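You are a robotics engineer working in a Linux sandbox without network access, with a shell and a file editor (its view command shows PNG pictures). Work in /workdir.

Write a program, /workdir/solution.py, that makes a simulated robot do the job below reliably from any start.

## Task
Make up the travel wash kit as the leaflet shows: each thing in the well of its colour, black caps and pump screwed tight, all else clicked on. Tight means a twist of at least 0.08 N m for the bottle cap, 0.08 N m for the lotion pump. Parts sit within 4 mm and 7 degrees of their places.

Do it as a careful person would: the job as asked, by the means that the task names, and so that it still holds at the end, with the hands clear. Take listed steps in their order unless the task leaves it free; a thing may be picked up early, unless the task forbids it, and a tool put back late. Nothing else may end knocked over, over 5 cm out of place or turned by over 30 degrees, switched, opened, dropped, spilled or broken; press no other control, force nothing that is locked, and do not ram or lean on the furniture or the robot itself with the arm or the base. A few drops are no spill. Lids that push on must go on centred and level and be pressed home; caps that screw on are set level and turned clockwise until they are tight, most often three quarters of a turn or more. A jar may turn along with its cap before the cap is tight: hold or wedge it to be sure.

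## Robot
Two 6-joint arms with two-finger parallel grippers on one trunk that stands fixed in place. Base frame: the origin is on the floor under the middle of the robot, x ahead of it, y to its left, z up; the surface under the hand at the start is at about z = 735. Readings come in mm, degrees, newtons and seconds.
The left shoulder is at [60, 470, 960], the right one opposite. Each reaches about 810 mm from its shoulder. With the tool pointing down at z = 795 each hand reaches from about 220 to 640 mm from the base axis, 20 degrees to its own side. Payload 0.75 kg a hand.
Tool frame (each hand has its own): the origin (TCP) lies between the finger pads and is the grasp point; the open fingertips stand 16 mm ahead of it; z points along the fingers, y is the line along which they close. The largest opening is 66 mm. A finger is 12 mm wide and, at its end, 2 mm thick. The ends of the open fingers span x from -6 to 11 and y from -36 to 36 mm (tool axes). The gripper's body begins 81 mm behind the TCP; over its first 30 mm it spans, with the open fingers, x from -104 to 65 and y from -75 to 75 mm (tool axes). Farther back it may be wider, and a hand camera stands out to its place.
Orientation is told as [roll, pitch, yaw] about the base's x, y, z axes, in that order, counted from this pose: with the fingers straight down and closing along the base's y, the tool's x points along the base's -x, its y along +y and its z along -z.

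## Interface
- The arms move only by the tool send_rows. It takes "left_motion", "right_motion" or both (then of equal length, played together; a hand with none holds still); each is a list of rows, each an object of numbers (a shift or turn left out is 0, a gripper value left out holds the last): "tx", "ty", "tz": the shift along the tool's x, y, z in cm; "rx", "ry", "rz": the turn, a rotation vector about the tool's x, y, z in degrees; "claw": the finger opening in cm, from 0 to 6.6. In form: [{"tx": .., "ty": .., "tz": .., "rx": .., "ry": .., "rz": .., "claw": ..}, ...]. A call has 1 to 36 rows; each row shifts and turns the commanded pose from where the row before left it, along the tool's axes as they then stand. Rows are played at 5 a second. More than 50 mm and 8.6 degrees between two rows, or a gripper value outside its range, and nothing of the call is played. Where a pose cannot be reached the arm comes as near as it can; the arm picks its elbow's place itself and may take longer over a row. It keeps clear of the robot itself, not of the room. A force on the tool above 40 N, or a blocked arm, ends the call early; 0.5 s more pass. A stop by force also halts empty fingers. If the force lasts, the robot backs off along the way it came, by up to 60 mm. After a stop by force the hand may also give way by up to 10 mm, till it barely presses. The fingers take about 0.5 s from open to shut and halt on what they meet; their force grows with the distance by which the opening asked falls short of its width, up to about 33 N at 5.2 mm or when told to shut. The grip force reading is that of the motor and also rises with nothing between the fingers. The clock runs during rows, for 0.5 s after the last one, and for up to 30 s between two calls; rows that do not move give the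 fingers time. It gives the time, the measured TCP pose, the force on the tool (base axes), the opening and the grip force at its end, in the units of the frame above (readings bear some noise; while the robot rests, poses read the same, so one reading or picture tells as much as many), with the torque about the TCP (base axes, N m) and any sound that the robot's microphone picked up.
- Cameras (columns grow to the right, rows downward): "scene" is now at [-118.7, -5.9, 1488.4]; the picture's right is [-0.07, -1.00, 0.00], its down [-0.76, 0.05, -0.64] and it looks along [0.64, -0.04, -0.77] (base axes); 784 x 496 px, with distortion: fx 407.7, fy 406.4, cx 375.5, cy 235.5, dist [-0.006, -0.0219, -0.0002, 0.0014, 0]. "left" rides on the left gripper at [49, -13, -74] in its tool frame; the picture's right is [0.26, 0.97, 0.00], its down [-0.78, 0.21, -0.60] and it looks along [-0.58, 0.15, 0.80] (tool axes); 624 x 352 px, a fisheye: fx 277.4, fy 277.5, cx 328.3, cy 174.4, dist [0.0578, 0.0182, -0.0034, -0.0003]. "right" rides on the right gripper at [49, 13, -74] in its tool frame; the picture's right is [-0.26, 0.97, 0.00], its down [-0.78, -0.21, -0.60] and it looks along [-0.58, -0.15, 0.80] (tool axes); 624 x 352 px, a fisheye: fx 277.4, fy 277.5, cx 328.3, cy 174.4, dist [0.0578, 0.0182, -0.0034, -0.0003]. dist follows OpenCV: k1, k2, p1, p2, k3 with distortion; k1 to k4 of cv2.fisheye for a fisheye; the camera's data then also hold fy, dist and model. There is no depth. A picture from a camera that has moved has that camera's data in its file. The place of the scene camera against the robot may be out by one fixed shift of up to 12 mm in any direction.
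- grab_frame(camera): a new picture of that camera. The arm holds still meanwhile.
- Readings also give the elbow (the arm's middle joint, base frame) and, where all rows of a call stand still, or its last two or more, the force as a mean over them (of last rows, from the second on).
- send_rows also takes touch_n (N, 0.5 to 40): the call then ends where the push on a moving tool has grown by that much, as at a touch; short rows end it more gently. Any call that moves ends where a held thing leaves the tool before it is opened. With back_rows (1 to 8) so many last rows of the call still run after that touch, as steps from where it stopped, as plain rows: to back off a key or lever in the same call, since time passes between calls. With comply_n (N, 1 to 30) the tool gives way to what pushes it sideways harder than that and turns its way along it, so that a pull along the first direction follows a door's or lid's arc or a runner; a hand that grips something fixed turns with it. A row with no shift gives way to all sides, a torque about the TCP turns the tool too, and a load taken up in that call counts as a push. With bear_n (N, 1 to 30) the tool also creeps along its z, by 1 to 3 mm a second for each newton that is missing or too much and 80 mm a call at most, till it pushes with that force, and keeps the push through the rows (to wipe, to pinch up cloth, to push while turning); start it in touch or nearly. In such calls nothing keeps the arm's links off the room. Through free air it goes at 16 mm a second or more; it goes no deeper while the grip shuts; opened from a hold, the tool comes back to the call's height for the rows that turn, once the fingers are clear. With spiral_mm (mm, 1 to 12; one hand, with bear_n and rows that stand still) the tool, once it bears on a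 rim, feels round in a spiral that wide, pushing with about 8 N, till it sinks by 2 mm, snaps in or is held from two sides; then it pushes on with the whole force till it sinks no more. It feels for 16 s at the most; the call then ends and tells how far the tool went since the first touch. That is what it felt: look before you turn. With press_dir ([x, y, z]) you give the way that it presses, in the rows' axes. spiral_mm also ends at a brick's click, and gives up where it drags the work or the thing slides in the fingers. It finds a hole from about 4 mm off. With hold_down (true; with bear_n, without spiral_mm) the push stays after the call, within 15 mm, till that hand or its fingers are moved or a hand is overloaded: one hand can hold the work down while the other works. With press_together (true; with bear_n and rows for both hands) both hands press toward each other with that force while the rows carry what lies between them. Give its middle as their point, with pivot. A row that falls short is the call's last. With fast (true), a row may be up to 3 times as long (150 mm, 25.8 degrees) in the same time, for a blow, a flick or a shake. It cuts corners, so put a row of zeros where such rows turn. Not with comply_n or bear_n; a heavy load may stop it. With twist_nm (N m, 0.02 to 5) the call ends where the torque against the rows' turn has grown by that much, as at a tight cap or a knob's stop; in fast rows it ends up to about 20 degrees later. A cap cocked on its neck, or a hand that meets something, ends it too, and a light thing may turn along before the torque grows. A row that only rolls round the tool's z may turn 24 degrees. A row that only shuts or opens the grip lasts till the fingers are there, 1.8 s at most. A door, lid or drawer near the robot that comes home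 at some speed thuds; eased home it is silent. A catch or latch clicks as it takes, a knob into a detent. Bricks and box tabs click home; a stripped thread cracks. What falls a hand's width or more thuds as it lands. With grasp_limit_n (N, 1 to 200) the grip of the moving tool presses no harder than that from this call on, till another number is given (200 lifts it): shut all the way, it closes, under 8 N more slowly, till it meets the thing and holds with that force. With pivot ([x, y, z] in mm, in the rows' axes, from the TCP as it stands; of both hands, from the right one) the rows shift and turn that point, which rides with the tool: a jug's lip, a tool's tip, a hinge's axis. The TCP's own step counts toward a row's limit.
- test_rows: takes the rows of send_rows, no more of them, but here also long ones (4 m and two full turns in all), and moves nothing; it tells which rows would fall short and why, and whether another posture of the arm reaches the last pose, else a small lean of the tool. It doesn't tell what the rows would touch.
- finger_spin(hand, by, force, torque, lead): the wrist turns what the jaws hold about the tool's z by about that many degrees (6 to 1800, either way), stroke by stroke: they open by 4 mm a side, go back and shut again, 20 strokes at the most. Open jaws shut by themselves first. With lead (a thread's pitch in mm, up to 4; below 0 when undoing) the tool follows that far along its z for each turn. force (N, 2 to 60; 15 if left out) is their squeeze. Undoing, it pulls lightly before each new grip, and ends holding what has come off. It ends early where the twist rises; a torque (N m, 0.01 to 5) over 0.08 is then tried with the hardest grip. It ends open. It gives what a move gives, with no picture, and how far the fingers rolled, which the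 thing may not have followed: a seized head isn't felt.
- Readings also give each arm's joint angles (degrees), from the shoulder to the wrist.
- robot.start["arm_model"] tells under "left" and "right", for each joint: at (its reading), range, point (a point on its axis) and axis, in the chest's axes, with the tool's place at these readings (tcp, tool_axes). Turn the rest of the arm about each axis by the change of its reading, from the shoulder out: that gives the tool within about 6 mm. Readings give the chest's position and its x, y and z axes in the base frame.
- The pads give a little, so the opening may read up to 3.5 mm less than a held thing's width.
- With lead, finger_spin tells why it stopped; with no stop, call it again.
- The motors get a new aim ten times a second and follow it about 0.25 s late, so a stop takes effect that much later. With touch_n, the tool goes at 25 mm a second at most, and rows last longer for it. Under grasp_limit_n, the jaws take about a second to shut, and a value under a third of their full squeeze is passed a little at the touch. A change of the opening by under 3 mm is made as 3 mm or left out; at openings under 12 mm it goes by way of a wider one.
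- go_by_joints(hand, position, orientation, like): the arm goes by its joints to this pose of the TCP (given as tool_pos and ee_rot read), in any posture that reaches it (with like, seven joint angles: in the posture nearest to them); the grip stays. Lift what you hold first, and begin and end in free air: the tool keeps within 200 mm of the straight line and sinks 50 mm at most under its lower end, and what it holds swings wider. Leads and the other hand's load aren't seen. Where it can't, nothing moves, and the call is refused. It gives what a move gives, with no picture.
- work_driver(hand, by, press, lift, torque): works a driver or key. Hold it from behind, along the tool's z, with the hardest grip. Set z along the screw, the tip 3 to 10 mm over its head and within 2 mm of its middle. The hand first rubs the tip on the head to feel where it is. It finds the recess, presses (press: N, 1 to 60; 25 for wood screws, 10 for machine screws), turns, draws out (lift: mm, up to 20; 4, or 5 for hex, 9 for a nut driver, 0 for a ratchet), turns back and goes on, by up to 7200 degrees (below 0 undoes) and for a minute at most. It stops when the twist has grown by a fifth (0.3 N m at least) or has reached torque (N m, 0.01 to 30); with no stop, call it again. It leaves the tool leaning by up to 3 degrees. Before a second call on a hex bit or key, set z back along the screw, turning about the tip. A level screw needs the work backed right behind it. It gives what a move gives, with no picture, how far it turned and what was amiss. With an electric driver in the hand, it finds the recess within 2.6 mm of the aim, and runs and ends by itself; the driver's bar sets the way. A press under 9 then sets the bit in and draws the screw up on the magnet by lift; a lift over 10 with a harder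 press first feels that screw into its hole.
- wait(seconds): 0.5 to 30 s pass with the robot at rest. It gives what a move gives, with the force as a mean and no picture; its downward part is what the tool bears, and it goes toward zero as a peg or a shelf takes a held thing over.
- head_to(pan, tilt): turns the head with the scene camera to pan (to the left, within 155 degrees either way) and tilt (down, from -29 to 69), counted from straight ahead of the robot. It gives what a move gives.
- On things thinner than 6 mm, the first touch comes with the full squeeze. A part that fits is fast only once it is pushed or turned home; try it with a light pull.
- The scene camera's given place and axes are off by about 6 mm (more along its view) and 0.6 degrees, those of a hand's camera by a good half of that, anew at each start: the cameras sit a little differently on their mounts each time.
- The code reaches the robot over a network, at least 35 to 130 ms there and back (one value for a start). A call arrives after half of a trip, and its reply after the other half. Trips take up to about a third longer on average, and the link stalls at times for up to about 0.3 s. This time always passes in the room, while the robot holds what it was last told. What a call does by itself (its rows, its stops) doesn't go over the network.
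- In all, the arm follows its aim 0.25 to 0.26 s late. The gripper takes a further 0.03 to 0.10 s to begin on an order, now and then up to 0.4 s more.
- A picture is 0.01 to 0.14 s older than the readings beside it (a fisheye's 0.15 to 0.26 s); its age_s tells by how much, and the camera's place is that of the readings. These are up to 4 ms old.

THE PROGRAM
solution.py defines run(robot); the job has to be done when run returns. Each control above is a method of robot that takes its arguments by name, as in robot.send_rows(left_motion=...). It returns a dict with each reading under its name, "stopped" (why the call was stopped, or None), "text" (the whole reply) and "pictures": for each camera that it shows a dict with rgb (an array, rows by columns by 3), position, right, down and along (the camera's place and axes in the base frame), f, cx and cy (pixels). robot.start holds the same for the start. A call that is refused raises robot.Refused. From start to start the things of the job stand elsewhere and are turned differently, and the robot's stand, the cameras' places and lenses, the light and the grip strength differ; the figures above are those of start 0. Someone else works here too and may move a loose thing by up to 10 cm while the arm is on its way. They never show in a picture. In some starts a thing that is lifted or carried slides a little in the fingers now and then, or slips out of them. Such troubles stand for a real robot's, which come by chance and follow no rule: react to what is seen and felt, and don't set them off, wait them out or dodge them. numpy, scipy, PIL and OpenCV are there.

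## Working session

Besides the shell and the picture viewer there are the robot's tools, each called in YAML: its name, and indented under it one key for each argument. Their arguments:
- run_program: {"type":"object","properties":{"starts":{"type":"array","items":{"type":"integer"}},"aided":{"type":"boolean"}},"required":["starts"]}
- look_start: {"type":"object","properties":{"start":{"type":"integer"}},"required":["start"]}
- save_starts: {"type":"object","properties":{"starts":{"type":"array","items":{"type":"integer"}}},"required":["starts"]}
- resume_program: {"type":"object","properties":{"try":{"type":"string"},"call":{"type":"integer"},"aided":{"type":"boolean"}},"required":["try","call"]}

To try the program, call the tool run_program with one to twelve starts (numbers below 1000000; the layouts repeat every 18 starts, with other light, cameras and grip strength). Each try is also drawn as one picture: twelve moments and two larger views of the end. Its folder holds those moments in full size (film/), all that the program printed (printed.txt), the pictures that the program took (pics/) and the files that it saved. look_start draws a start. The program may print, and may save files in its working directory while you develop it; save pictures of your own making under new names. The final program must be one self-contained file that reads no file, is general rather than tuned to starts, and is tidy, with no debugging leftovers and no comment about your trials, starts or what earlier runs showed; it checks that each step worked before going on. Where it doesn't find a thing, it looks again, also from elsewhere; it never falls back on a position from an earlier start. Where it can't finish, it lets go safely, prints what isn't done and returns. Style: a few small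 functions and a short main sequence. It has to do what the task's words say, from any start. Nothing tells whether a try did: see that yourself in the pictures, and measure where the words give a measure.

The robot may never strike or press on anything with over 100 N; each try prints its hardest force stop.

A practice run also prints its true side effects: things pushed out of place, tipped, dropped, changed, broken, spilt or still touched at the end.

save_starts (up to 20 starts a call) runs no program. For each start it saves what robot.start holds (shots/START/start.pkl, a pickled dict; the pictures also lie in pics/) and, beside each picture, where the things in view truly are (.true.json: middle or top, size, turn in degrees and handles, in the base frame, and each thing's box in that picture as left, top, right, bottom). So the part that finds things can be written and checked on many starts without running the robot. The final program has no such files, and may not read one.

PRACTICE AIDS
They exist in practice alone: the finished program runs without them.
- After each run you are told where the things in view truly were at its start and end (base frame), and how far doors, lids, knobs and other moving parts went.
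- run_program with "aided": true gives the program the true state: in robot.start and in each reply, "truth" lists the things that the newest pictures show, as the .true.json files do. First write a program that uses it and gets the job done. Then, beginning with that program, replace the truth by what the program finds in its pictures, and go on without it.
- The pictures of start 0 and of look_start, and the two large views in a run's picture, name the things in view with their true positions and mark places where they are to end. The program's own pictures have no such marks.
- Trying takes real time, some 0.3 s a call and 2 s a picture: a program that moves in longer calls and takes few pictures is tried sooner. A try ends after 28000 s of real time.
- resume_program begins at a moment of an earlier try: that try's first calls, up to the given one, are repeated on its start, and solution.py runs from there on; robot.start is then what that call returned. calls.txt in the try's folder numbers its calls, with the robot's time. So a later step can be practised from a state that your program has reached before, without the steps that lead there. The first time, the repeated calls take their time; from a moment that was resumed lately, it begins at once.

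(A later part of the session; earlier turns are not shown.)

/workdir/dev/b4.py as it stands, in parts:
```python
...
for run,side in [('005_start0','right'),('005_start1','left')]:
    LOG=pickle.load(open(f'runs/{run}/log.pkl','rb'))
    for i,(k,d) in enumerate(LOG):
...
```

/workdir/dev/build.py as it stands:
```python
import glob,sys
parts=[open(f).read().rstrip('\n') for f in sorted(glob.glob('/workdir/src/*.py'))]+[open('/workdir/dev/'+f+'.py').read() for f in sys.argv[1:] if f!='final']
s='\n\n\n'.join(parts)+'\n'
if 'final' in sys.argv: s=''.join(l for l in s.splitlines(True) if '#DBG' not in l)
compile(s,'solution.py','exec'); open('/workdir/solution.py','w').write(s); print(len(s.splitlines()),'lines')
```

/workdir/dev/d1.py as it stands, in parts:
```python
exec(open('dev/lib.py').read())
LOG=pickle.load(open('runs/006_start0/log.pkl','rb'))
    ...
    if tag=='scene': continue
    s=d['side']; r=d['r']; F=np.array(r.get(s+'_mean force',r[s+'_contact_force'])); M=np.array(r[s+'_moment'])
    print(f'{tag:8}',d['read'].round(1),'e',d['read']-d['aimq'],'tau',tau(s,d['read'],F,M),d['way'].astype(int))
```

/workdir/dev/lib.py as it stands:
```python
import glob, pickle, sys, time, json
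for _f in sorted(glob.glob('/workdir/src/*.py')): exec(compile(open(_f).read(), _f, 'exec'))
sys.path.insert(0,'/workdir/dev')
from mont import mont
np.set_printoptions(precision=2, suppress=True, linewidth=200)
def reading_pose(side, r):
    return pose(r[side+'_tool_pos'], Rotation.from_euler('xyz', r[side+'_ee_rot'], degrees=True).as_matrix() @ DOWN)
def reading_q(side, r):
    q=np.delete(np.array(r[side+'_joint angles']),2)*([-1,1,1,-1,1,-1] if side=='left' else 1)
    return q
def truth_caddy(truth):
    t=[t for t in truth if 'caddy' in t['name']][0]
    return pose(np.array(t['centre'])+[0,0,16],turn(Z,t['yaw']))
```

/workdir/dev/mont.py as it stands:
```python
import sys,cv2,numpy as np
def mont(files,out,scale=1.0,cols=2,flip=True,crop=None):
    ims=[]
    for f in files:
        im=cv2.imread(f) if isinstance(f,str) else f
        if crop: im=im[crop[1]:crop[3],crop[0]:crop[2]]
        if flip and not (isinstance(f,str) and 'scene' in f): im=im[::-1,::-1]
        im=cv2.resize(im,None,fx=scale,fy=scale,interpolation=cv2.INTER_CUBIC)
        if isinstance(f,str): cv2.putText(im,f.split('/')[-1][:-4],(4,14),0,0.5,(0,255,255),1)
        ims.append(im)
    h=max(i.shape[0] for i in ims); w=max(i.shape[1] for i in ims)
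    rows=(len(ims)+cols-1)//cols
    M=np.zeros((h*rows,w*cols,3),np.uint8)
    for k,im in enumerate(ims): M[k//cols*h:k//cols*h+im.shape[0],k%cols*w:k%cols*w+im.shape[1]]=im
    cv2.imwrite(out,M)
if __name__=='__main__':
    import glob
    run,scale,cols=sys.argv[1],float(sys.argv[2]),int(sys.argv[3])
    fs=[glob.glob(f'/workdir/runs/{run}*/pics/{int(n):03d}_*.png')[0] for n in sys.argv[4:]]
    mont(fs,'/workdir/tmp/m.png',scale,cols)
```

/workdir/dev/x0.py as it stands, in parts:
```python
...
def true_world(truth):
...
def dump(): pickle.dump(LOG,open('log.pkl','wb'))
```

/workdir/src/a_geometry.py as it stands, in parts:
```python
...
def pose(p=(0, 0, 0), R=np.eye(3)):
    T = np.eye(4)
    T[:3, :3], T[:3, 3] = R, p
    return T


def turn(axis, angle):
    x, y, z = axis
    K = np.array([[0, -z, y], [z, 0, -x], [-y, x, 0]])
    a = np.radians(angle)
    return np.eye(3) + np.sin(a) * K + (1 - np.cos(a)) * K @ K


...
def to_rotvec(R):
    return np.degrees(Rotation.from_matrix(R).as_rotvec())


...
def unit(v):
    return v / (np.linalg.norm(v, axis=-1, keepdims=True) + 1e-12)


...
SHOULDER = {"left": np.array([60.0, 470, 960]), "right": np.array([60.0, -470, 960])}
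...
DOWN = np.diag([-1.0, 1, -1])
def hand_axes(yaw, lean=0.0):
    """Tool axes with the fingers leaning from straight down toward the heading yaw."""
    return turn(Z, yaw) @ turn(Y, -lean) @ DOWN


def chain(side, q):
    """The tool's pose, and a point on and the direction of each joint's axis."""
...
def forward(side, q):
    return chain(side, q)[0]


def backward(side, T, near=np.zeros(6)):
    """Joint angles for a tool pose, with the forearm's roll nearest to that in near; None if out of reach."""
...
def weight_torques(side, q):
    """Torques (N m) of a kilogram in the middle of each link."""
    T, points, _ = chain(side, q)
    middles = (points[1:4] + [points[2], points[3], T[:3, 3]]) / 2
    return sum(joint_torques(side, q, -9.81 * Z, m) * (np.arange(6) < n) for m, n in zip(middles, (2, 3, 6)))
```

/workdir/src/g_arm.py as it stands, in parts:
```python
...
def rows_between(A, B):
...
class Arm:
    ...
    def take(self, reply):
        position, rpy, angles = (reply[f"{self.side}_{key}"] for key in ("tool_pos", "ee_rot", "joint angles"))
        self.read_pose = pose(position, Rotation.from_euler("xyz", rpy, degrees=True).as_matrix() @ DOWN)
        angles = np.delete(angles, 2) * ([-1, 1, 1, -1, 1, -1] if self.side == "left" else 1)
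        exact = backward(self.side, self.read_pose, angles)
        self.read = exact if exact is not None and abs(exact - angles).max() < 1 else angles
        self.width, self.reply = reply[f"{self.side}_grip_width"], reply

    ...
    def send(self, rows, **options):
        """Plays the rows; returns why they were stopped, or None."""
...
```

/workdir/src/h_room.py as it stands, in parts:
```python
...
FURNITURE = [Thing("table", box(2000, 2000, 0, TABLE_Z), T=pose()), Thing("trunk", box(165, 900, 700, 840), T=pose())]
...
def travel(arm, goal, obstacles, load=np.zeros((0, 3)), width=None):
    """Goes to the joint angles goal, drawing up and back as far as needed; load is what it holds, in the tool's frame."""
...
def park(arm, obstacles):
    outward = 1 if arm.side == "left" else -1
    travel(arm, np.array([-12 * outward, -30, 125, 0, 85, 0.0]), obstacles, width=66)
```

```bash
cd /workdir; grep -h -v travel runs/007_start*/printed.txt | cut -c1-190
```

```text
right 630 vert first mean [-0.01 -0.67  1.82] sd [0.8  0.72 0.57] second rms [0.81 0.46 0.7 ] last rms [1.05 0.94 1.26] max [1.53 1.85 2.61]
right 630 in first mean [ 0.79 -0.28  2.23] sd [0.43 0.84 1.52] second rms [0.74 1.34 1.48] last rms [0.5  0.95 1.04] max [0.78 1.64 1.58]
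right 630 in+rot first mean [ 0.93 -0.43  2.26] sd [0.7  0.98 1.73] second rms [1.25 0.66 2.05] last rms [0.79 1.48 0.6 ] max [1.15 1.99 0.91]
right 630 out+rot first mean [ 0.5  -0.29  1.79] sd [0.63 0.52 0.76] second rms [0.92 0.96 0.88] last rms [1.26 0.42 1.5 ] max [2.72 0.8  2.5 ]
   gbj 0.9 t 170.9 p [356.3  90.2 869.5] err [-2.43 -1.44 -8.96] [-0.87  0.55  0.36] e [ 0.17  0.33 -0.29  0.09  0.39 -0.23] F [2.2 4.5 3.2] M [-0.22  0.06  0.07] w 66.0 0.1 
   gbj 0.8 t 171.7 p [358.8  88.  867.7] err [-0.41 -0.52  1.24] [-1.02  0.42  0.05] e [ 0.3   2.63 -0.15 -0.52  0.45  0.52] F [ 7.1 13.  -2.2] M [-0.03  0.08  0.03] w 66.0 0.0 
   gbj 0.9 t 172.6 p [361.   86.  862.9] err [1.2  0.62 6.44] [-0.69  0.14 -0.05] e [ 0.26  2.25 -0.52 -0.78  0.73  0.77] F [ 6.5 12.3  0.2] M [-0.25  0.05  0.06] w 66.0 0.1 
right 630 joints first mean [-2.51  1.02 -8.25] sd [0.22 0.31 0.78] second rms [0.61 0.3  2.47] last rms [0.85 0.54 4.45] max [1.11 0.76 6.44]
right 540 vert first mean [-3.46  0.91 -7.91] sd [0.6  1.05 2.45] second rms [1.03 0.56 2.77] last rms [1.88 1.   5.89] max [2.44 1.83 9.21]
right 540 in first mean [-2.78  1.57 -6.9 ] sd [0.8  0.86 1.66] second rms [0.89 0.49 3.11] last rms [1.61 1.11 5.08] max [2.48 1.91 7.48]
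right 540 in+rot first mean [-2.86  0.84 -8.3 ] sd [0.64 0.53 1.21] second rms [0.77 1.2  2.59] last rms [1.23 0.76 4.24] max [1.88 1.1  5.81]
right 540 out+rot first mean [-3.53  1.25 -9.58] sd [0.63 0.63 0.33] second rms [1.22 1.25 0.59] last rms [1.01 0.8  0.91] max [1.37 1.68 1.55]
   gbj 0.9 t 318.9 p [365.9 -23.5 869.7] err [-2.56 -2.   -8.34] [-0.96  0.55  0.12] e [ 0.24  2.55 -0.12 -0.28  0.24  0.22] F [ 9.  12.8 -2. ] M [-0.22  0.08 -0.02] w 66.0 0.0 
   gbj 0.8 t 319.7 p [369.9 -24.2 870.7] err [1.12 0.6  4.66] [-0.59  0.38  0.23] e [ 0.13  2.2   0.52 -0.15  0.48 -0.03] F [-4.7 -4.3 -4.8] M [ 0.04 -0.08  0.02] w 66.0 0.0 
   gbj 0.9 t 320.6 p [368.5 -28.4 853.4] err [-0.49 -0.4  -2.64] [-0.87  0.73  0.17] e [ 0.14  0.25 -0.28 -0.03  0.37 -0.03] F [1.5 3.6 4.1] M [-0.22  0.11  0.08] w 66.0 0.1 
right 540 joints first mean [-2.66  0.87 -7.36] sd [0.27 0.14 0.82] second rms [0.56 0.35 3.39] last rms [0.77 0.39 3.36] max [1.03 0.81 4.15]
right 400 vert first mean [-3.1  -0.15 -8.26] sd [0.31 0.7  0.44] second rms [1.1  0.53 5.15] last rms [1.52 0.6  3.79] max [2.02 0.76 6.37]
right 400 in first mean [-2.27 -0.39 -4.25] sd [0.79 0.71 2.21] second rms [1.25 0.95 4.51] last rms [0.44 0.94 1.42] max [0.9  1.87 2.71]
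right 400 in+rot first mean [-1.99 -0.45 -4.42] sd [0.65 0.76 2.37] second rms [1.24 0.79 4.1 ] last rms [1.01 1.12 3.32] max [1.64 2.17 4.81]
right 400 out+rot first mean [-2.7   0.44 -7.85] sd [0.7  0.31 0.75] second rms [1.2  0.72 4.44] last rms [1.14 0.68 1.84] max [2.24 0.95 2.67]
   gbj 0.9 t 473.1 p [ 281.8 -141.1  873.3] err [-1.78 -1.21 -3.56] [-0.55  0.48 -0.  ] e [ 0.17  1.73 -0.32 -0.05  0.31  0.17] F [ 5.4  8.3 -0.7] M [-0.22  0.08  0.02] w 66.0 0.1 
   gbj 0.8 t 473.9 p [ 283.6 -145.4  861.3] err [-0.34 -1.52 -3.56] [-1.    0.69 -0.1 ] e [ 0.13  0.06 -0.18  0.15  0.24  0.28] F [1.4 3.7 4.5] M [-0.15  0.19 -0.08] w 66.0 0.0 
   gbj 0.8 t 474.7 p [ 284.2 -147.   856.7] err [0.06 0.07 1.84] [-0.54  0.25  0.1 ] e [ 0.21  1.6  -0.03  0.03  0.03  0.23] F [ 4.6  8.2 -0.6] M [-0.15  0.16 -0.03] w 66.0 0.0 
right 400 joints first mean [-2.07  0.7  -3.28] sd [0.26 0.31 0.96] second rms [1.31 0.34 4.08] last rms [0.37 0.22 1.72] max [0.78 0.35 2.65]
left 630 vert first mean [-0.08 -0.23  0.19] sd [0.14 0.5  0.44] second rms [0.42 0.51 0.77] last rms [0.22 0.58 0.97] max [0.34 1.09 1.82]
left 630 in first mean [0.17 0.82 0.13] sd [0.43 0.33 0.9 ] second rms [0.55 0.4  1.92] last rms [0.67 0.42 0.65] max [0.95 0.63 0.96]
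left 630 in+rot first mean [0.09 0.78 0.54] sd [0.24 0.75 0.82] second rms [0.69 0.77 1.57] last rms [0.68 0.54 1.35] max [0.85 1.09 2.07]
left 630 out+rot first mean [-0.69  1.09 -0.98] sd [1.17 0.34 1.96] second rms [3.08 0.68 3.64] last rms [1.55 0.72 2.28] max [2.82 1.37 4.7 ]
   gbj 0.9 t 165.6 p [360.4 -83.4 875.7] err [-0.36  2.44 -4.75] [0.74 0.36 0.  ] e [ 0.18  2.4  -0.27 -0.27  0.51  0.35] F [  6.8 -12.   -0.7] M [0.26 0.19 0.05] w 66.1 0.1 
   gbj 0.8 t 166.4 p [356.  -83.9 862. ] err [-1.06  1.01 -6.45] [1.18 0.6  0.16] e [ 0.1   0.38 -0.05 -0.09  0.35 -0.02] F [ 1.2 -2.1  3. ] M [0.19 0.16 0.03] w 66.1 0.1 
   gbj 0.9 t 167.3 p [353.6 -82.8 856.9] err [-0.52  0.84 -1.55] [1.23 0.53 0.21] e [ 0.08  2.76 -0.    0.06  0.47 -0.15] F [  7.9 -15.4  -3.6] M [0.24 0.13 0.07] w 66.1 0.1 
left 630 joints first mean [-2.99  0.61 -8.63] sd [0.44 0.2  2.24] second rms [1.41 0.5  4.4 ] last rms [0.92 0.46 2.5 ] max [1.62 0.75 3.83]
left 540 vert first mean [ -3.86  -0.06 -10.82] sd [0.64 0.42 0.78] second rms [1.23 0.62 3.82] last rms [1.21 0.86 4.15] max [2.35 1.36 5.99]
left 540 in first mean [-3.71 -0.17 -7.89] sd [0.35 0.41 1.14] second rms [2.06 0.66 6.07] last rms [1.49 0.36 5.32] max [2.28 0.53 6.81]
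left 540 in+rot first mean [-3.6  -0.44 -7.28] sd [0.3  0.74 1.89] second rms [1.76 0.5  5.19] last rms [1.66 0.79 4.7 ] max [2.35 1.08 6.87]
left 540 out+rot first mean [-3.32 -0.17 -9.3 ] sd [0.22 0.58 0.57] second rms [1.22 0.68 1.04] last rms [1.03 0.76 3.01] max [1.72 1.05 6.56]
   gbj 0.9 t 323.2 p [371.8  27.2 880.2] err [-1.01  2.39 -5.49] [0.7  0.29 0.08] e [ 0.09  2.22 -0.05  0.05  0.16 -0.01] F [  8.7 -11.4  -1. ] M [0.21 0.23 0.01] w 66.1 0.0 
   gbj 0.8 t 324.0 p [367.9  26.7 868.4] err [-1.56  0.66 -5.29] [1.06 0.92 0.12] e [ 0.11  0.36 -0.01 -0.03  0.24  0.1 ] F [-3.1  3.4  1. ] M [-0.12 -0.16 -0.03] w 66.1 0.1 
   gbj 0.9 t 324.9 p [366.8  27.4 863.8] err [0.41 0.46 0.11] [1.19 0.79 0.17] e [ 0.14  2.69 -0.38 -0.13  0.7   0.04] F [  7.4 -10.8  -2.7] M [0.17 0.15 0.02] w 66.1 0.2 
left 540 joints first mean [-2.8   0.83 -5.52] sd [0.25 0.34 1.38] second rms [0.81 0.72 4.53] last rms [0.66 0.39 3.09] max [1.09 0.6  4.96]
left 400 vert first mean [-3.83 -0.27 -8.46] sd [0.42 0.25 0.57] second rms [1.57 0.55 4.37] last rms [1.21 0.31 5.26] max [1.73 0.48 6.88]
left 400 in first mean [-2.22 -0.2  -2.28] sd [0.38 0.68 0.38] second rms [1.96 0.58 5.95] last rms [0.6  0.93 1.28] max [0.86 1.32 2.06]
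left 400 in+rot first mean [-1.96 -0.29 -1.87] sd [0.47 0.45 0.35] second rms [1.99 0.46 6.22] last rms [0.21 0.54 0.76] max [0.42 0.85 1.02]
left 400 out+rot first mean [-3.34 -0.61 -7.89] sd [0.69 0.5  0.61] second rms [0.44 0.62 0.53] last rms [0.85 0.87 0.75] max [1.23 1.16 1.2 ]
   gbj 0.9 t 476.4 p [298.3 145.  883.7] err [-1.11  1.93 -3.53] [0.71 0.57 0.2 ] e [ 0.15  1.8  -0.41  0.1   0.54  0.03] F [ 5.5 -6.9  1.1] M [ 0.27  0.11 -0.03] w 66.1 0.0 
   gbj 0.8 t 477.2 p [294.6 146.5 870.8] err [-0.7   1.79 -4.43] [1.2  0.78 0.1 ] e [ 0.16  0.13 -0.1  -0.07  0.32  0.08] F [ 1.6 -0.8  4.7] M [0.22 0.26 0.03] w 66.1 0.0 
   gbj 0.9 t 478.1 p [291.3 145.1 867.3] err [-0.93 -0.51  2.07] [ 0.92  0.64 -0.  ] e [ 0.01  1.8  -0.27  0.17  0.61  0.06] F [ 6.2 -8.  -1.1] M [ 0.23  0.23 -0.02] w 66.1 0.0 
left 400 joints first mean [-2.6   0.3  -3.39] sd [0.41 0.12 2.25] second rms [1.39 0.25 4.75] last rms [0.54 0.61 2.73] max [1.1  1.05 5.4 ]
```

```bash
cd /workdir && cat > dev/d2.py <<'EOF'
exec(open('dev/lib.py').read())
for run in ('007_start4','007_start5'):
    LOG=[(t,d) for t,d in pickle.load(open(f'runs/{run}/log.pkl','rb')) if not t.startswith(' ')]
    k0=[t for t,d in LOG].index('joints')
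    for i in list(range(k0,k0+9))+list(range(k0+15,k0+36))+list(range(k0+63,k0+69)):
        t,d=LOG[i]; s=d['side']; r=d['r']; qc=backward(s,d['aim'],d['read']); F=np.array(r[s+'_contact_force']); M=np.array(r[s+'_moment'])
        T,p,ax=chain(s,d['read']); tf=-(np.cross(ax,p[3]-p)@F/1000+ax@M)
        if run=='007_start5': print(f'{t:8}','dq',d['read']-LOG[i-1][1]['read'],'e',d['read']-qc,'tau',tf)
EOF
python3 dev/d2.py
```

```text
joints   dq [ 0.22 -1.26 -0.47 -0.83  2.13  0.93] e [ 0.18  2.4  -0.27 -0.27  0.51  0.35] tau [-0.43 -1.88  0.83  0.07 -0.32  0.04]
joints   dq [-0.48  0.99  0.74  0.7  -1.11 -1.21] e [ 0.1   0.38 -0.05 -0.09  0.35 -0.02] tau [-0.11  1.17  0.86  0.07 -0.24  0.03]
joints   dq [-0.22  0.    1.04  0.55 -0.96 -0.73] e [ 0.08  2.76 -0.    0.06  0.47 -0.15] tau [-0.27 -3.35  0.65  0.04 -0.28  0.04]
joints   dq [-0.01 -0.03 -3.66 -0.57  3.25  0.85] e [ 0.08  2.6   0.33  0.26 -0.06 -0.31] tau [-0.68 -2.7   0.96  0.04 -0.31 -0.  ]
joints   dq [-0.19  0.05 -0.45 -0.53  0.2   0.36] e [ 0.17  2.25  1.05 -0.21 -0.07  0.18] tau [-0.19 -1.83 -1.77 -0.02 -0.08  0.01]
joints   dq [-0.13  1.01  1.56  0.73 -1.96 -1.04] e [ 0.22  0.4  -0.21 -0.38  0.46  0.31] tau [-0.11  1.73  1.31  0.05 -0.3   0.04]
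joints   dq [ 1.64 -1.97  0.06 -1.59  1.11  2.89] e [ 0.21  2.52  0.13 -0.33 -0.02  0.37] tau [-0.52 -2.47  0.86  0.08 -0.31  0.04]
joints   dq [-0.46  0.04 -0.07  0.68 -0.46 -0.99] e [ 0.11  2.4   0.4  -0.07  0.18  0.08] tau [-0.3  -2.11  0.25  0.07 -0.31  0.06]
joints   dq [-0.14  0.01  2.91  0.54 -2.36 -0.92] e [ 0.18  2.25 -0.01 -0.2   0.31  0.11] tau [-0.05 -2.01  0.87  0.04 -0.33  0.02]
vert     dq [ 8.14 -9.82 10.58 -6.74 16.13  5.72] e [-0.03  0.5  -0.47 -0.2   0.68  0.3 ] tau [ 0.56  2.08  1.57 -0.01 -0.37 -0.  ]
vert     dq [-0.1   0.02 -0.41  0.23 -0.49 -0.12] e [0.14 2.18 0.85 0.   0.08 0.26] tau [-0.29 -1.95 -1.71 -0.06 -0.02 -0.04]
vert     dq [-0.15  1.32  1.04 -0.01 -1.66 -0.35] e [ 0.01  0.27 -0.12  0.2   0.39  0.08] tau [-0.06  1.32  1.1  -0.04 -0.33 -0.01]
vert     dq [ 0.65 -1.59  1.36 -0.19  0.4   0.56] e [-0.11  0.39 -0.11 -0.1   0.44 -0.05] tau [ 0.01  1.04  0.98  0.05 -0.35  0.01]
vert     dq [ 0.06  1.1  -1.46 -0.25  0.31  0.13] e [-0.08  0.59  0.66 -0.02  0.04 -0.28] tau [-0.05  1.32 -1.49 -0.08  0.28 -0.05]
vert     dq [ 0.04 -0.    1.15  0.17 -1.74  0.36] e [-0.06  2.32  0.12 -0.2   0.04  0.16] tau [ 0.25 -2.61  0.71 -0.09 -0.31 -0.04]
vert     dq [-0.61  0.37 -2.05  0.39  2.28 -0.93] e [-0.01  0.35  0.21  0.14  0.12 -0.1 ] tau [-0.38  0.77  1.16  0.07 -0.31  0.03]
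vert     dq [-0.    0.98 -2.22 -0.27  1.09  0.21] e [-0.21  0.42  0.5   0.2   0.24 -0.23] tau [ 0.29  1.59 -1.38 -0.07  0.31 -0.02]
vert     dq [ 0.02  0.05  1.73 -0.06 -2.31  0.06] e [-0.24  2.21  0.14  0.07  0.07 -0.08] tau [ 0.34 -1.81  1.3   0.08 -0.31  0.04]
vert     dq [ 0.01 -1.21  1.03  0.22  0.84 -0.21] e [-0.21  0.64 -0.31  0.01  0.32 -0.01] tau [ 0.12  1.64  1.4   0.07 -0.32  0.05]
vert     dq [ 0.14  0.07 -1.31 -0.41  0.67  0.34] e [-0.21  2.49  0.28 -0.04  0.3  -0.16] tau [ 0.25 -1.63 -1.39 -0.05  0.32 -0.01]
vert     dq [ 0.17  1.17  1.98  0.2  -2.62 -0.1 ] e [-0.1   0.38  0.07 -0.22  0.16  0.13] tau [ 0.36  1.53  1.33  0.1  -0.37  0.07]
vert     dq [-0.44 -2.44  1.04  0.4   1.6  -0.6 ] e [-0.05  0.37 -0.19  0.13  0.59 -0.21] tau [-0.32  1.08  0.78  0.03 -0.35  0.02]
vert     dq [ 0.23  1.13 -1.42 -0.29  0.03  0.51] e [-0.1   0.47  0.74  0.19  0.21 -0.13] tau [-0.11  1.49 -1.15  0.05 -0.1   0.02]
vert     dq [-0.08 -0.06  0.85  0.17 -1.17 -0.23] e [ 0.06  2.15 -0.14 -0.02  0.51  0.11] tau [-0.14 -1.6   1.14 -0.02 -0.36  0.  ]
in       dq [ 0.32 -0.05 -1.23 -0.21  1.56  0.41] e [ 0.05  2.54  0.   -0.04  0.28 -0.01] tau [-0.23 -2.29  1.25  0.05 -0.32  0.01]
in       dq [-0.33  0.05 -0.43  0.3  -0.28 -0.58] e [-0.01  2.15  0.63  0.16  0.28 -0.26] tau [-0.22 -1.62 -0.92  0.09 -0.23  0.  ]
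in       dq [-0.26  1.05  1.94  0.03 -1.98 -0.33] e [-0.03  0.46 -0.44  0.3   0.74 -0.11] tau [-0.45  0.98  0.94 -0.09 -0.33 -0.04]
in       dq [ 1.15 -0.63 -3.54 -0.53  3.68  1.64] e [-0.    2.37 -0.28 -0.01  0.65 -0.06] tau [-0.08 -2.06  1.19 -0.03 -0.33 -0.02]
in       dq [-0.12  0.92  0.62 -0.11 -0.75 -0.12] e [0.02 0.39 0.02 0.11 0.73 0.04] tau [-0.05  1.36  0.56 -0.07 -0.36 -0.07]
in       dq [-0.31  0.03  0.95  0.44 -1.63 -0.62] e [-0.08  2.48  0.21  0.13  0.19 -0.25] tau [-0.38 -2.77  0.97  0.07 -0.32  0.04]
out+rot  dq [-0.58 -1.15 -0.2   0.87  1.53 -3.25] e [ 0.08  0.38  0.46  0.12  0.69 -0.2 ] tau [-0.34  1.39 -0.98 -0.02 -0.3  -0.  ]
out+rot  dq [-0.08  1.4  -1.62 -0.54 -0.2   1.21] e [ 0.1   0.56  0.38 -0.07  0.26 -0.27] tau [-0.3   1.4  -1.29 -0.    0.29  0.01]
out+rot  dq [-0.16 -0.05  0.68 -0.29 -0.99  1.05] e [ 0.05  1.93 -0.05 -0.12  0.5  -0.15] tau [-0.57 -1.2   0.53  0.07 -0.29  0.07]
out+rot  dq [-0.44 -2.91  2.45  0.88  1.57 -2.86] e [ 0.24  0.51  0.48 -0.07  0.78  0.16] tau [-0.09  1.19 -1.68 -0.03 -0.35 -0.02]
out+rot  dq [-0.24  1.35 -2.14 -0.5   0.17  1.27] e [ 0.19  0.43  0.53 -0.22  0.28  0.19] tau [-0.38  1.32 -1.46 -0.02  0.35  0.  ]
out+rot  dq [-0.19  1.06  0.49  0.03 -1.04  0.8 ] e [ 0.06  0.46 -0.22 -0.27  0.67  0.02] tau [-0.16  1.39  1.15 -0.03 -0.3   0.01]
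```

```bash
cd /workdir && cat > dev/d3.py <<'EOF'
exec(open('dev/lib.py').read())
for run in ('007_start4','007_start5'):
    LOG=[(t,d) for t,d in pickle.load(open(f'runs/{run}/log.pkl','rb')) if not t.startswith(' ')]
    s=LOG[0][1]['side']
    D=np.array([d['read']-reading_q(s,d['r']) for t,d in LOG]); print(s,D.mean(0),D.std(0))
    k0=[t for t,d in LOG].index('joints')
    rows=[]
    for i in range(k0,len(LOG)):
        t,d=LOG[i]; r=d['r']; qc=backward(s,d['aim'],d['read']); F=np.array(r[s+'_contact_force']); M=np.array(r[s+'_moment'])
        T,p,ax=chain(s,d['read']); tf=-(np.cross(ax,p[3]-p)@F/1000+ax@M)
        rows.append((d['read']-qc,tf,weight_torques(s,d['read']),t=='joints',d['read'],reading_q(s,r)-qc))
    E,TF,G,J,Q,E2=map(np.array,zip(*rows))
    for nm,EE in (('pose',E),('joint',E2)):
      R=[]
      for j in range(6):
        A=np.c_[np.ones(len(E)),TF[:,j],G[:,j]]; c=np.linalg.lstsq(A,EE[:,j],rcond=None)[0]; R.append(EE[:,j]-A@c)
        print(nm,j,c,'res',R[-1].std().round(2),'gbj',R[-1][J].std().round(2),'tau',np.percentile(TF[:,j],[15,85]),'g',G[:,j].min().round(1),G[:,j].max().round(1))
      R=np.array(R).T; print(np.corrcoef(R.T).round(1)[[0,2]], 'autocorr',[np.corrcoef(R[1:,j],R[:-1,j])[0,1].round(2) for j in range(6)])
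EOF
python3 dev/d3.py
```

```text
right [-0.   -0.03  0.06  0.02 -0.08  0.03] [0.04 0.04 0.06 0.06 0.06 0.07]
pose 0 [ 0.12 -0.17  0.  ] res 0.15 gbj 0.07 tau [-0.45  0.08] g 0.0 0.0
pose 1 [ 0.54 -0.55  0.06] res 0.19 gbj 0.15 tau [-2.24  1.52] g 7.0 10.8
pose 2 [-0.35 -0.28  0.11] res 0.23 gbj 0.16 tau [-1.53  1.45] g 3.6 4.7
pose 3 [ 0.04 -0.44  2.89] res 0.18 gbj 0.23 tau [-0.06  0.07] g -0.1 0.0
pose 4 [ 0.32 -0.18  0.01] res 0.23 gbj 0.18 tau [-0.26 -0.2 ] g -0.0 0.5
pose 5 [ 0.05 -1.6  -0.  ] res 0.27 gbj 0.23 tau [-0.04  0.05] g -0.0 0.0
[[ 1.   0.1 -0.1 -0.4  0.   0.5]
 [-0.1 -0.5  1.  -0.1 -0.8  0.1]] autocorr [np.float64(0.62), np.float64(0.22), np.float64(0.35), np.float64(0.36), np.float64(0.3), np.float64(0.57)]
joint 0 [ 0.12 -0.19  0.  ] res 0.15 gbj 0.08 tau [-0.45  0.08] g 0.0 0.0
joint 1 [ 0.58 -0.55  0.06] res 0.19 gbj 0.15 tau [-2.24  1.52] g 7.0 10.8
joint 2 [-0.38 -0.28  0.1 ] res 0.22 gbj 0.17 tau [-1.53  1.45] g 3.6 4.7
joint 3 [ 0.03 -0.33  3.01] res 0.17 gbj 0.22 tau [-0.06  0.07] g -0.1 0.0
joint 4 [ 0.38 -0.22  0.02] res 0.22 gbj 0.19 tau [-0.26 -0.2 ] g -0.0 0.5
joint 5 [ 0.02 -1.65 -0.  ] res 0.26 gbj 0.22 tau [-0.04  0.05] g -0.0 0.0
[[ 1.   0.1 -0.1 -0.3  0.   0.5]
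 [-0.1 -0.5  1.  -0.1 -0.8  0.1]] autocorr [np.float64(0.6), np.float64(0.25), np.float64(0.4), np.float64(0.31), np.float64(0.35), np.float64(0.55)]
left [-0.   -0.02  0.05  0.02 -0.07 -0.06] [0.04 0.04 0.06 0.06 0.05 0.07]
pose 0 [ 0.03 -0.15  0.  ] res 0.11 gbj 0.08 tau [-0.39  0.17] g 0.0 0.0
pose 1 [ 0.08 -0.54  0.11] res 0.19 gbj 0.19 tau [-2.28  1.4 ] g 7.1 10.8
pose 2 [-0.57 -0.3   0.18] res 0.18 gbj 0.16 tau [-1.32  1.24] g 3.6 4.7
pose 3 [ 0.03 -0.7   0.8 ] res 0.16 gbj 0.2 tau [-0.07  0.07] g -0.1 0.0
pose 4 [ 0.31 -0.39 -0.17] res 0.18 gbj 0.19 tau [-0.34 -0.24] g -0.0 0.5
pose 5 [-0.05 -1.44 -0.  ] res 0.26 gbj 0.21 tau [-0.03  0.04] g -0.0 0.0
[[ 1.  -0.1 -0.  -0.6  0.   0.6]
 [-0.  -0.4  1.   0.1 -0.8  0. ]] autocorr [np.float64(0.5), np.float64(-0.01), np.float64(0.12), np.float64(0.32), np.float64(0.09), np.float64(0.54)]
joint 0 [ 0.03 -0.17  0.  ] res 0.11 gbj 0.08 tau [-0.39  0.17] g 0.0 0.0
joint 1 [ 0.13 -0.54  0.11] res 0.19 gbj 0.18 tau [-2.28  1.4 ] g 7.1 10.8
joint 2 [-0.56 -0.3   0.17] res 0.18 gbj 0.16 tau [-1.32  1.24] g 3.6 4.7
joint 3 [ 0.02 -0.71  1.  ] res 0.17 gbj 0.21 tau [-0.07  0.07] g -0.1 0.0
joint 4 [ 0.36 -0.41 -0.12] res 0.18 gbj 0.18 tau [-0.34 -0.24] g -0.0 0.5
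joint 5 [ 0.01 -1.6  -0.  ] res 0.25 gbj 0.2 tau [-0.03  0.04] g -0.0 0.0
[[ 1.  -0.1 -0.1 -0.6  0.1  0.6]
 [-0.1 -0.3  1.   0.1 -0.8  0. ]] autocorr [np.float64(0.47), np.float64(0.02), np.float64(0.12), np.float64(0.31), np.float64(0.08), np.float64(0.54)]
```

```bash
cd /workdir && sed -n '20,22p' runs/007_start4/calls.txt | cut -c1-400; cat > dev/d4.py <<'EOF'
exec(open('dev/lib.py').read())
for run in ('007_start4','007_start5'):
    LOG=[(t,d) for t,d in pickle.load(open(f'runs/{run}/log.pkl','rb')) if not t.startswith(' ')]
    s=LOG[0][1]['side']; k0=[t for t,d in LOG].index('joints'); out=[]
    for i in range(k0,len(LOG)):
        t,d=LOG[i]; r=d['r']; F=np.array(r[s+'_contact_force']); M=np.array(r[s+'_moment']); q=d['read']
        T,p,ax=chain(s,q); tf=-(np.cross(ax,p[3]-p)@F/1000+ax@M); g=weight_torques(s,q)
        e=np.array([0,.09,.06,0,0,0])*g+[0,.5,0,0,0,0]-tf*[.3,.55,.3,.5,.4,1]
        C=forward(s,q-e); out.append(np.r_[C[:3,3]-d['aim'][:3,3],to_rotvec(d['aim'][:3,:3].T@C[:3,:3]),t=='joints'])
    out=np.array(out)
    print(s)
    for a in range(0,len(out),15): print(a,out[a,6],out[a:a+15,:6].mean(0),out[a:a+15,:6].std(0))
    print(out[15:45,3:6].T)
EOF
python3 dev/d4.py
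```

```text
20 42.5 s send_rows
21 44.6 s send_rows
22 46.5 s send_rows
right
0 1.0 [-1.13  0.62  3.27  0.01 -0.1  -0.07] [0.89 0.59 1.91 0.18 0.25 0.18]
15 0.0 [-0.85  0.12  2.82  0.1   0.03 -0.04] [1.29 0.96 1.39 0.06 0.15 0.17]
30 0.0 [-1.21  1.01  2.62  0.14 -0.01 -0.06] [1.22 1.01 1.87 0.09 0.23 0.14]
45 0.0 [-1.02  1.33  2.35  0.04 -0.05 -0.3 ] [0.78 0.71 1.06 0.11 0.13 0.11]
60 0.0 [-1.37  0.52  1.41 -0.07  0.1  -0.37] [0.84 0.9  1.96 0.1  0.23 0.17]
75 1.0 [-0.67  0.36  2.71  0.11 -0.16 -0.02] [0.75 0.52 1.06 0.09 0.16 0.13]
90 0.0 [ 0.31 -0.28  1.09 -0.04 -0.03  0.04] [0.65 0.71 0.88 0.1  0.14 0.12]
105 0.0 [-0.03  0.31  1.32  0.02 -0.06  0.09] [0.73 0.71 0.91 0.09 0.12 0.13]
120 0.0 [ 0.4   0.19  2.39 -0.1  -0.09 -0.13] [0.84 0.53 1.12 0.09 0.22 0.16]
135 0.0 [-0.25  1.18  2.05 -0.15  0.05 -0.14] [0.67 0.88 1.46 0.14 0.2  0.12]
150 1.0 [-0.76  0.58  2.1  -0.   -0.17  0.06] [0.36 0.38 0.72 0.11 0.09 0.12]
[[ 0.07  0.14  0.23  0.19  0.05  0.11  0.21  0.1   0.05  0.09  0.05  0.05  0.08 -0.    0.07  0.17  0.3   0.04  0.07  0.05  0.05 -0.04  0.27  0.23  0.19  0.18  0.2   0.14  0.11  0.1 ]
 [-0.26 -0.26  0.15  0.07 -0.07  0.26  0.27  0.01  0.11 -0.04  0.17  0.04 -0.02 -0.01  0.07  0.07 -0.09 -0.04  0.16  0.24 -0.41  0.43 -0.04 -0.29  0.18  0.07  0.29 -0.19 -0.26 -0.25]
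 [-0.26 -0.04  0.37  0.01 -0.1  -0.28  0.21 -0.03 -0.14  0.08 -0.1  -0.17  0.01  0.03 -0.22  0.15  0.22 -0.28  0.09 -0.08 -0.08 -0.13 -0.15 -0.17  0.03 -0.13 -0.16 -0.17 -0.12  0.09]]
left
0 1.0 [ 0.29  0.37  2.65  0.02 -0.11  0.  ] [0.71 0.52 1.73 0.12 0.19 0.13]
15 0.0 [-0.63 -0.01  1.44 -0.01  0.02  0.05] [0.55 0.66 1.98 0.11 0.25 0.13]
30 0.0 [-0.52  0.49  1.52 -0.04  0.1   0.02] [0.62 0.7  1.42 0.1  0.16 0.09]
45 0.0 [-0.09  0.51  2.5  -0.12  0.01 -0.22] [0.66 0.72 1.97 0.11 0.24 0.17]
60 0.0 [-0.04  1.05  1.81 -0.01  0.13 -0.21] [0.73 0.85 0.81 0.13 0.16 0.11]
75 1.0 [ 0.43  0.38  2.74  0.11 -0.04 -0.  ] [0.81 0.45 2.   0.14 0.3  0.11]
90 0.0 [-0.03  0.05  2.22 -0.01 -0.12 -0.04] [0.8  0.46 1.31 0.07 0.17 0.14]
105 0.0 [ 0.3   0.23  2.34  0.   -0.06  0.1 ] [0.8  0.78 0.52 0.09 0.09 0.13]
120 0.0 [ 0.28 -0.5   2.78 -0.02 -0.17 -0.17] [0.65 0.55 1.47 0.07 0.28 0.16]
135 0.0 [-0.09 -0.13  2.37 -0.09 -0.08 -0.24] [0.69 0.63 1.07 0.1  0.18 0.16]
150 1.0 [ 0.55  0.25  2.61  0.03 -0.13  0.  ] [0.52 0.4  1.26 0.11 0.2  0.1 ]
[[ 0.01  0.02 -0.12  0.1   0.05  0.27 -0.05 -0.13 -0.06 -0.04  0.03  0.11 -0.07 -0.18 -0.03 -0.02 -0.17 -0.14 -0.03 -0.13 -0.06 -0.05  0.06  0.03 -0.07  0.07  0.13  0.07 -0.19 -0.16]
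 [ 0.58 -0.1  -0.19 -0.15  0.07 -0.44 -0.33  0.06  0.03  0.21  0.26  0.12 -0.18  0.19  0.22  0.18  0.13 -0.22  0.2   0.26 -0.14  0.29  0.29  0.15  0.13  0.    0.06 -0.12  0.01  0.34]
 [ 0.04  0.15  0.17  0.01 -0.28 -0.06  0.14 -0.05  0.16  0.23 -0.09  0.09  0.    0.14  0.06  0.01 -0.06  0.13 -0.09 -0.01  0.06  0.06  0.06 -0.07  0.1   0.1  -0.13  0.1  -0.11  0.18]]
```

```bash
cd /workdir && cat > dev/x3.py <<'EOF'
def gbj(a,T,like=None):
    qc=backward(a.side,T,a.read); sg=[-1,1,1,-1,1,-1] if a.side=='left' else 1
    a.take(a.robot.go_by_joints(hand=a.side,position=T[:3,3].tolist(),orientation=Rotation.from_matrix(T[:3,:3]@DOWN).as_euler('xyz',degrees=True).tolist(),like=np.insert(qc*sg,2,0).tolist())); a.aim=T
def run(robot):
    arms=[Arm(robot,s) for s in ('left','right')]
    things,caddy,leaflet=true_world(robot.start['truth'])
    obs=FURNITURE+[t for t in things if t.T is not None]+[caddy,leaflet]
    for a in arms: park(a,obs)
    a=arms[1]; az=62; rad=turn(Z,az)[:,0]; tan=np.cross(Z,rad)
    p0=SHOULDER[a.side]*[1,1,0]+rad*600+Z*900; R=hand_axes(az+10,28)
    travel(a,backward(a.side,pose(p0,R)),obs)
    def to(T,tag,rest=1):
        rows=rows_between(a.aim,T); a.aim=T; a.send(rows+[{}]*rest)
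        LOG.append((tag,dict(side=a.side,read=a.read.copy(),aim=a.aim.copy(),r={k:v for k,v in a.reply.items() if k not in('truth','pictures')})))
    for tag,d,n,step in (('down',-Z,22,1),('down',-Z,22,1),('slant',unit(-Z-.4*rad-.3*tan),22,1),('slant3',unit(-Z-.4*rad-.3*tan),12,3)):
        gbj(a,pose(p0+[0,0,10],R)); to(pose(p0-d*10,R),'pre'); to(pose(p0+d*10,R),'pre'); to(pose(p0+d*20,R),'pre')
        for k in range(n): to(pose(p0+d*(20+step*k+step),R),tag)
        for k in range(3): to(a.aim,'still',4)
    dump()
EOF
python3 dev/build.py x0 x3; cat > dev/d5.py <<'EOF'
exec(open('dev/lib.py').read())
LOG=pickle.load(open('runs/008_start4/log.pkl','rb')); rad=turn(Z,62)
for i,(t,d) in enumerate(LOG):
    s=d['side']; r=d['r']; qc=backward(s,d['aim'],d['read']); T=forward(s,d['read']); F=np.array(r.get(s+'_mean force',r[s+'_contact_force']))@rad
    if t=='pre' or (28<i<56 and i%3): continue
    print(f'{t:6}',(T[:3,3]-d['aim'][:3,3])@rad,'rot',to_rotvec(d['aim'][:3,:3].T@T[:3,:3]),'e',(d['read']-qc)[[0,1,2,4]],'F',F.round(1))
EOF
```

```text
807 lines
```

run_program:
  starts: [4]

```text
start 4: the program crashed; ended at 0 s after 0 calls; force stops 0; side effects: none; picture: runs/008_start4/film.png
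truly, at the start (base frame, mm): wash kit caddy middle [499.0, 2.0, 751.0], turned -92.0 degrees; shampoo bottle middle [527.0, 221.0, 774.0], turned -1.0 degrees; conditioner bottle middle [447.0, 259.0, 774.0], turned 51.0 degrees; lotion bottle middle [389.0, 198.0, 774.0], turned 77.0 degrees; day cream pot middle [346.0, -245.0, 750.0], turned 160.0 degrees; night cream pot middle [315.0, 96.0, 750.0], turned -162.0 degrees; toothbrush handle middle [392.0, 20.0, 770.0], turned -21.0 degrees; lip balm middle [477.0, -256.0, 766.0], turned -94.0 degrees; bottle nozzle middle [288.0, 155.0, 743.0], turned 178.0 degrees; bottle cap middle [383.0, -69.0, 747.0], turned 141.0 degrees; bottle nozzle middle [488.0, 363.0, 743.0], turned -27.0 degrees; bottle cap middle [312.0, 256.0, 747.0], turned -108.0 degrees; pot lid middle [303.0, 318.0, 740.0], turned -47.0 degrees; pot lid middle [574.0, 293.0, 740.0], turned -128.0 degrees; lotion pump middle [477.0, -186.0, 750.0], turned 135.0 degrees; pump cover middle [454.0, -326.0, 747.0], turned 105.0 degrees
truly, at the end (base frame, mm): wash kit caddy middle [499.0, 2.0, 751.0], turned -92.0 degrees; shampoo bottle middle [527.0, 221.0, 774.0], turned -1.0 degrees; conditioner bottle middle [447.0, 259.0, 774.0], turned 51.0 degrees; lotion bottle middle [389.0, 198.0, 774.0], turned 77.0 degrees; day cream pot middle [346.0, -245.0, 750.0], turned 160.0 degrees; night cream pot middle [315.0, 96.0, 750.0], turned -162.0 degrees; toothbrush handle middle [392.0, 20.0, 770.0], turned -21.0 degrees; lip balm middle [477.0, -256.0, 766.0], turned -94.0 degrees; bottle nozzle middle [288.0, 155.0, 743.0], turned 178.0 degrees; bottle cap middle [383.0, -69.0, 747.0], turned 141.0 degrees; bottle nozzle middle [488.0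, 363.0, 743.0], turned -27.0 degrees; bottle cap middle [312.0, 256.0, 747.0], turned -108.0 degrees; pot lid middle [303.0, 318.0, 740.0], turned -47.0 degrees; pot lid middle [574.0, 293.0, 740.0], turned -128.0 degrees; lotion pump middle [477.0, -186.0, 750.0], turned 135.0 degrees; pump cover middle [454.0, -326.0, 747.0], turned 105.0 degrees
Traceback (most recent call last):
  File "solution.py", line 793, in run
    things,caddy,leaflet=true_world(robot.start['truth'])
                                    ~~~~~~~~~~~^^^^^^^^^
KeyError: 'truth'
```

```bash
cd /workdir && ls runs | tail -1; python3 dev/d5.py
```

```text
008_start4Traceback (most recent call last):
  File "/workdir/dev/d5.py", line 2, in <module>
    LOG=pickle.load(open('runs/008_start4/log.pkl','rb')); rad=turn(Z,62)
                    ~~~~^^^^^^^^^^^^^^^^^^^^^^^^^^^^^^^^
FileNotFoundError: [Errno 2] No such file or directory: 'runs/008_start4/log.pkl'
```

run_program:
  starts: [4]
  aided: true

```text
start 4: the program ran to its end; ended at 124 s after 109 calls; force stops 0; side effects: none; picture: runs/009_start4/film.png
truly, at the start (base frame, mm): wash kit caddy middle [499.0, 2.0, 751.0], turned -92.0 degrees; shampoo bottle middle [527.0, 221.0, 774.0], turned -1.0 degrees; conditioner bottle middle [447.0, 259.0, 774.0], turned 51.0 degrees; lotion bottle middle [389.0, 198.0, 774.0], turned 77.0 degrees; day cream pot middle [346.0, -245.0, 750.0], turned 160.0 degrees; night cream pot middle [315.0, 96.0, 750.0], turned -162.0 degrees; toothbrush handle middle [392.0, 20.0, 770.0], turned -21.0 degrees; lip balm middle [477.0, -256.0, 766.0], turned -94.0 degrees; bottle nozzle middle [288.0, 155.0, 743.0], turned 178.0 degrees; bottle cap middle [383.0, -69.0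, 747.0], turned 141.0 degrees; bottle nozzle middle [488.0, 363.0, 743.0], turned -27.0 degrees; bottle cap middle [312.0, 256.0, 747.0], turned -108.0 degrees; pot lid middle [303.0, 318.0, 740.0], turned -47.0 degrees; pot lid middle [574.0, 293.0, 740.0], turned -128.0 degrees; lotion pump middle [477.0, -186.0, 750.0], turned 135.0 degrees; pump cover middle [454.0, -326.0, 747.0], turned 105.0 degrees
truly, at the end (base frame, mm): wash kit caddy middle [499.0, 2.0, 751.0], turned -92.0 degrees; shampoo bottle middle [527.0, 221.0, 774.0], turned -1.0 degrees; conditioner bottle middle [447.0, 259.0, 774.0], turned 51.0 degrees; lotion bottle middle [389.0, 198.0, 774.0], turned 77.0 degrees; day cream pot middle [346.0, -245.0, 750.0], turned 160.0 degrees; night cream pot middle [315.0, 96.0, 750.0], turned -162.0 degrees; toothbrush handle middle [392.0, 20.0, 770.0], turned -21.0 degrees; lip balm middle [477.0, -256.0, 766.0], turned -94.0 degrees; bottle nozzle middle [288.0, 155.0, 743.0], turned 178.0 degrees; bottle cap middle [383.0, -69.0, 747.0], turned 141.0 degrees; bottle nozzle middle [488.0, 363.0, 743.0], turned -27.0 degrees; bottle cap middle [312.0, 256.0, 747.0], turned -108.0 degrees; pot lid middle [303.0, 318.0, 740.0], turned -47.0 degrees; pot lid middle [574.0, 293.0, 740.0], turned -128.0 degrees; lotion pump middle [477.0, -186.0, 750.0], turned 135.0 degrees; pump cover middle [454.0, -326.0, 747.0], turned 105.0 degrees
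   travel left share 0 spare 74.0 needed 25.0 rows 11
   travel right share 0 spare 74.0 needed 25.0 rows 13
   travel right share 0 spare 74.0 needed 25.0 rows 20
```

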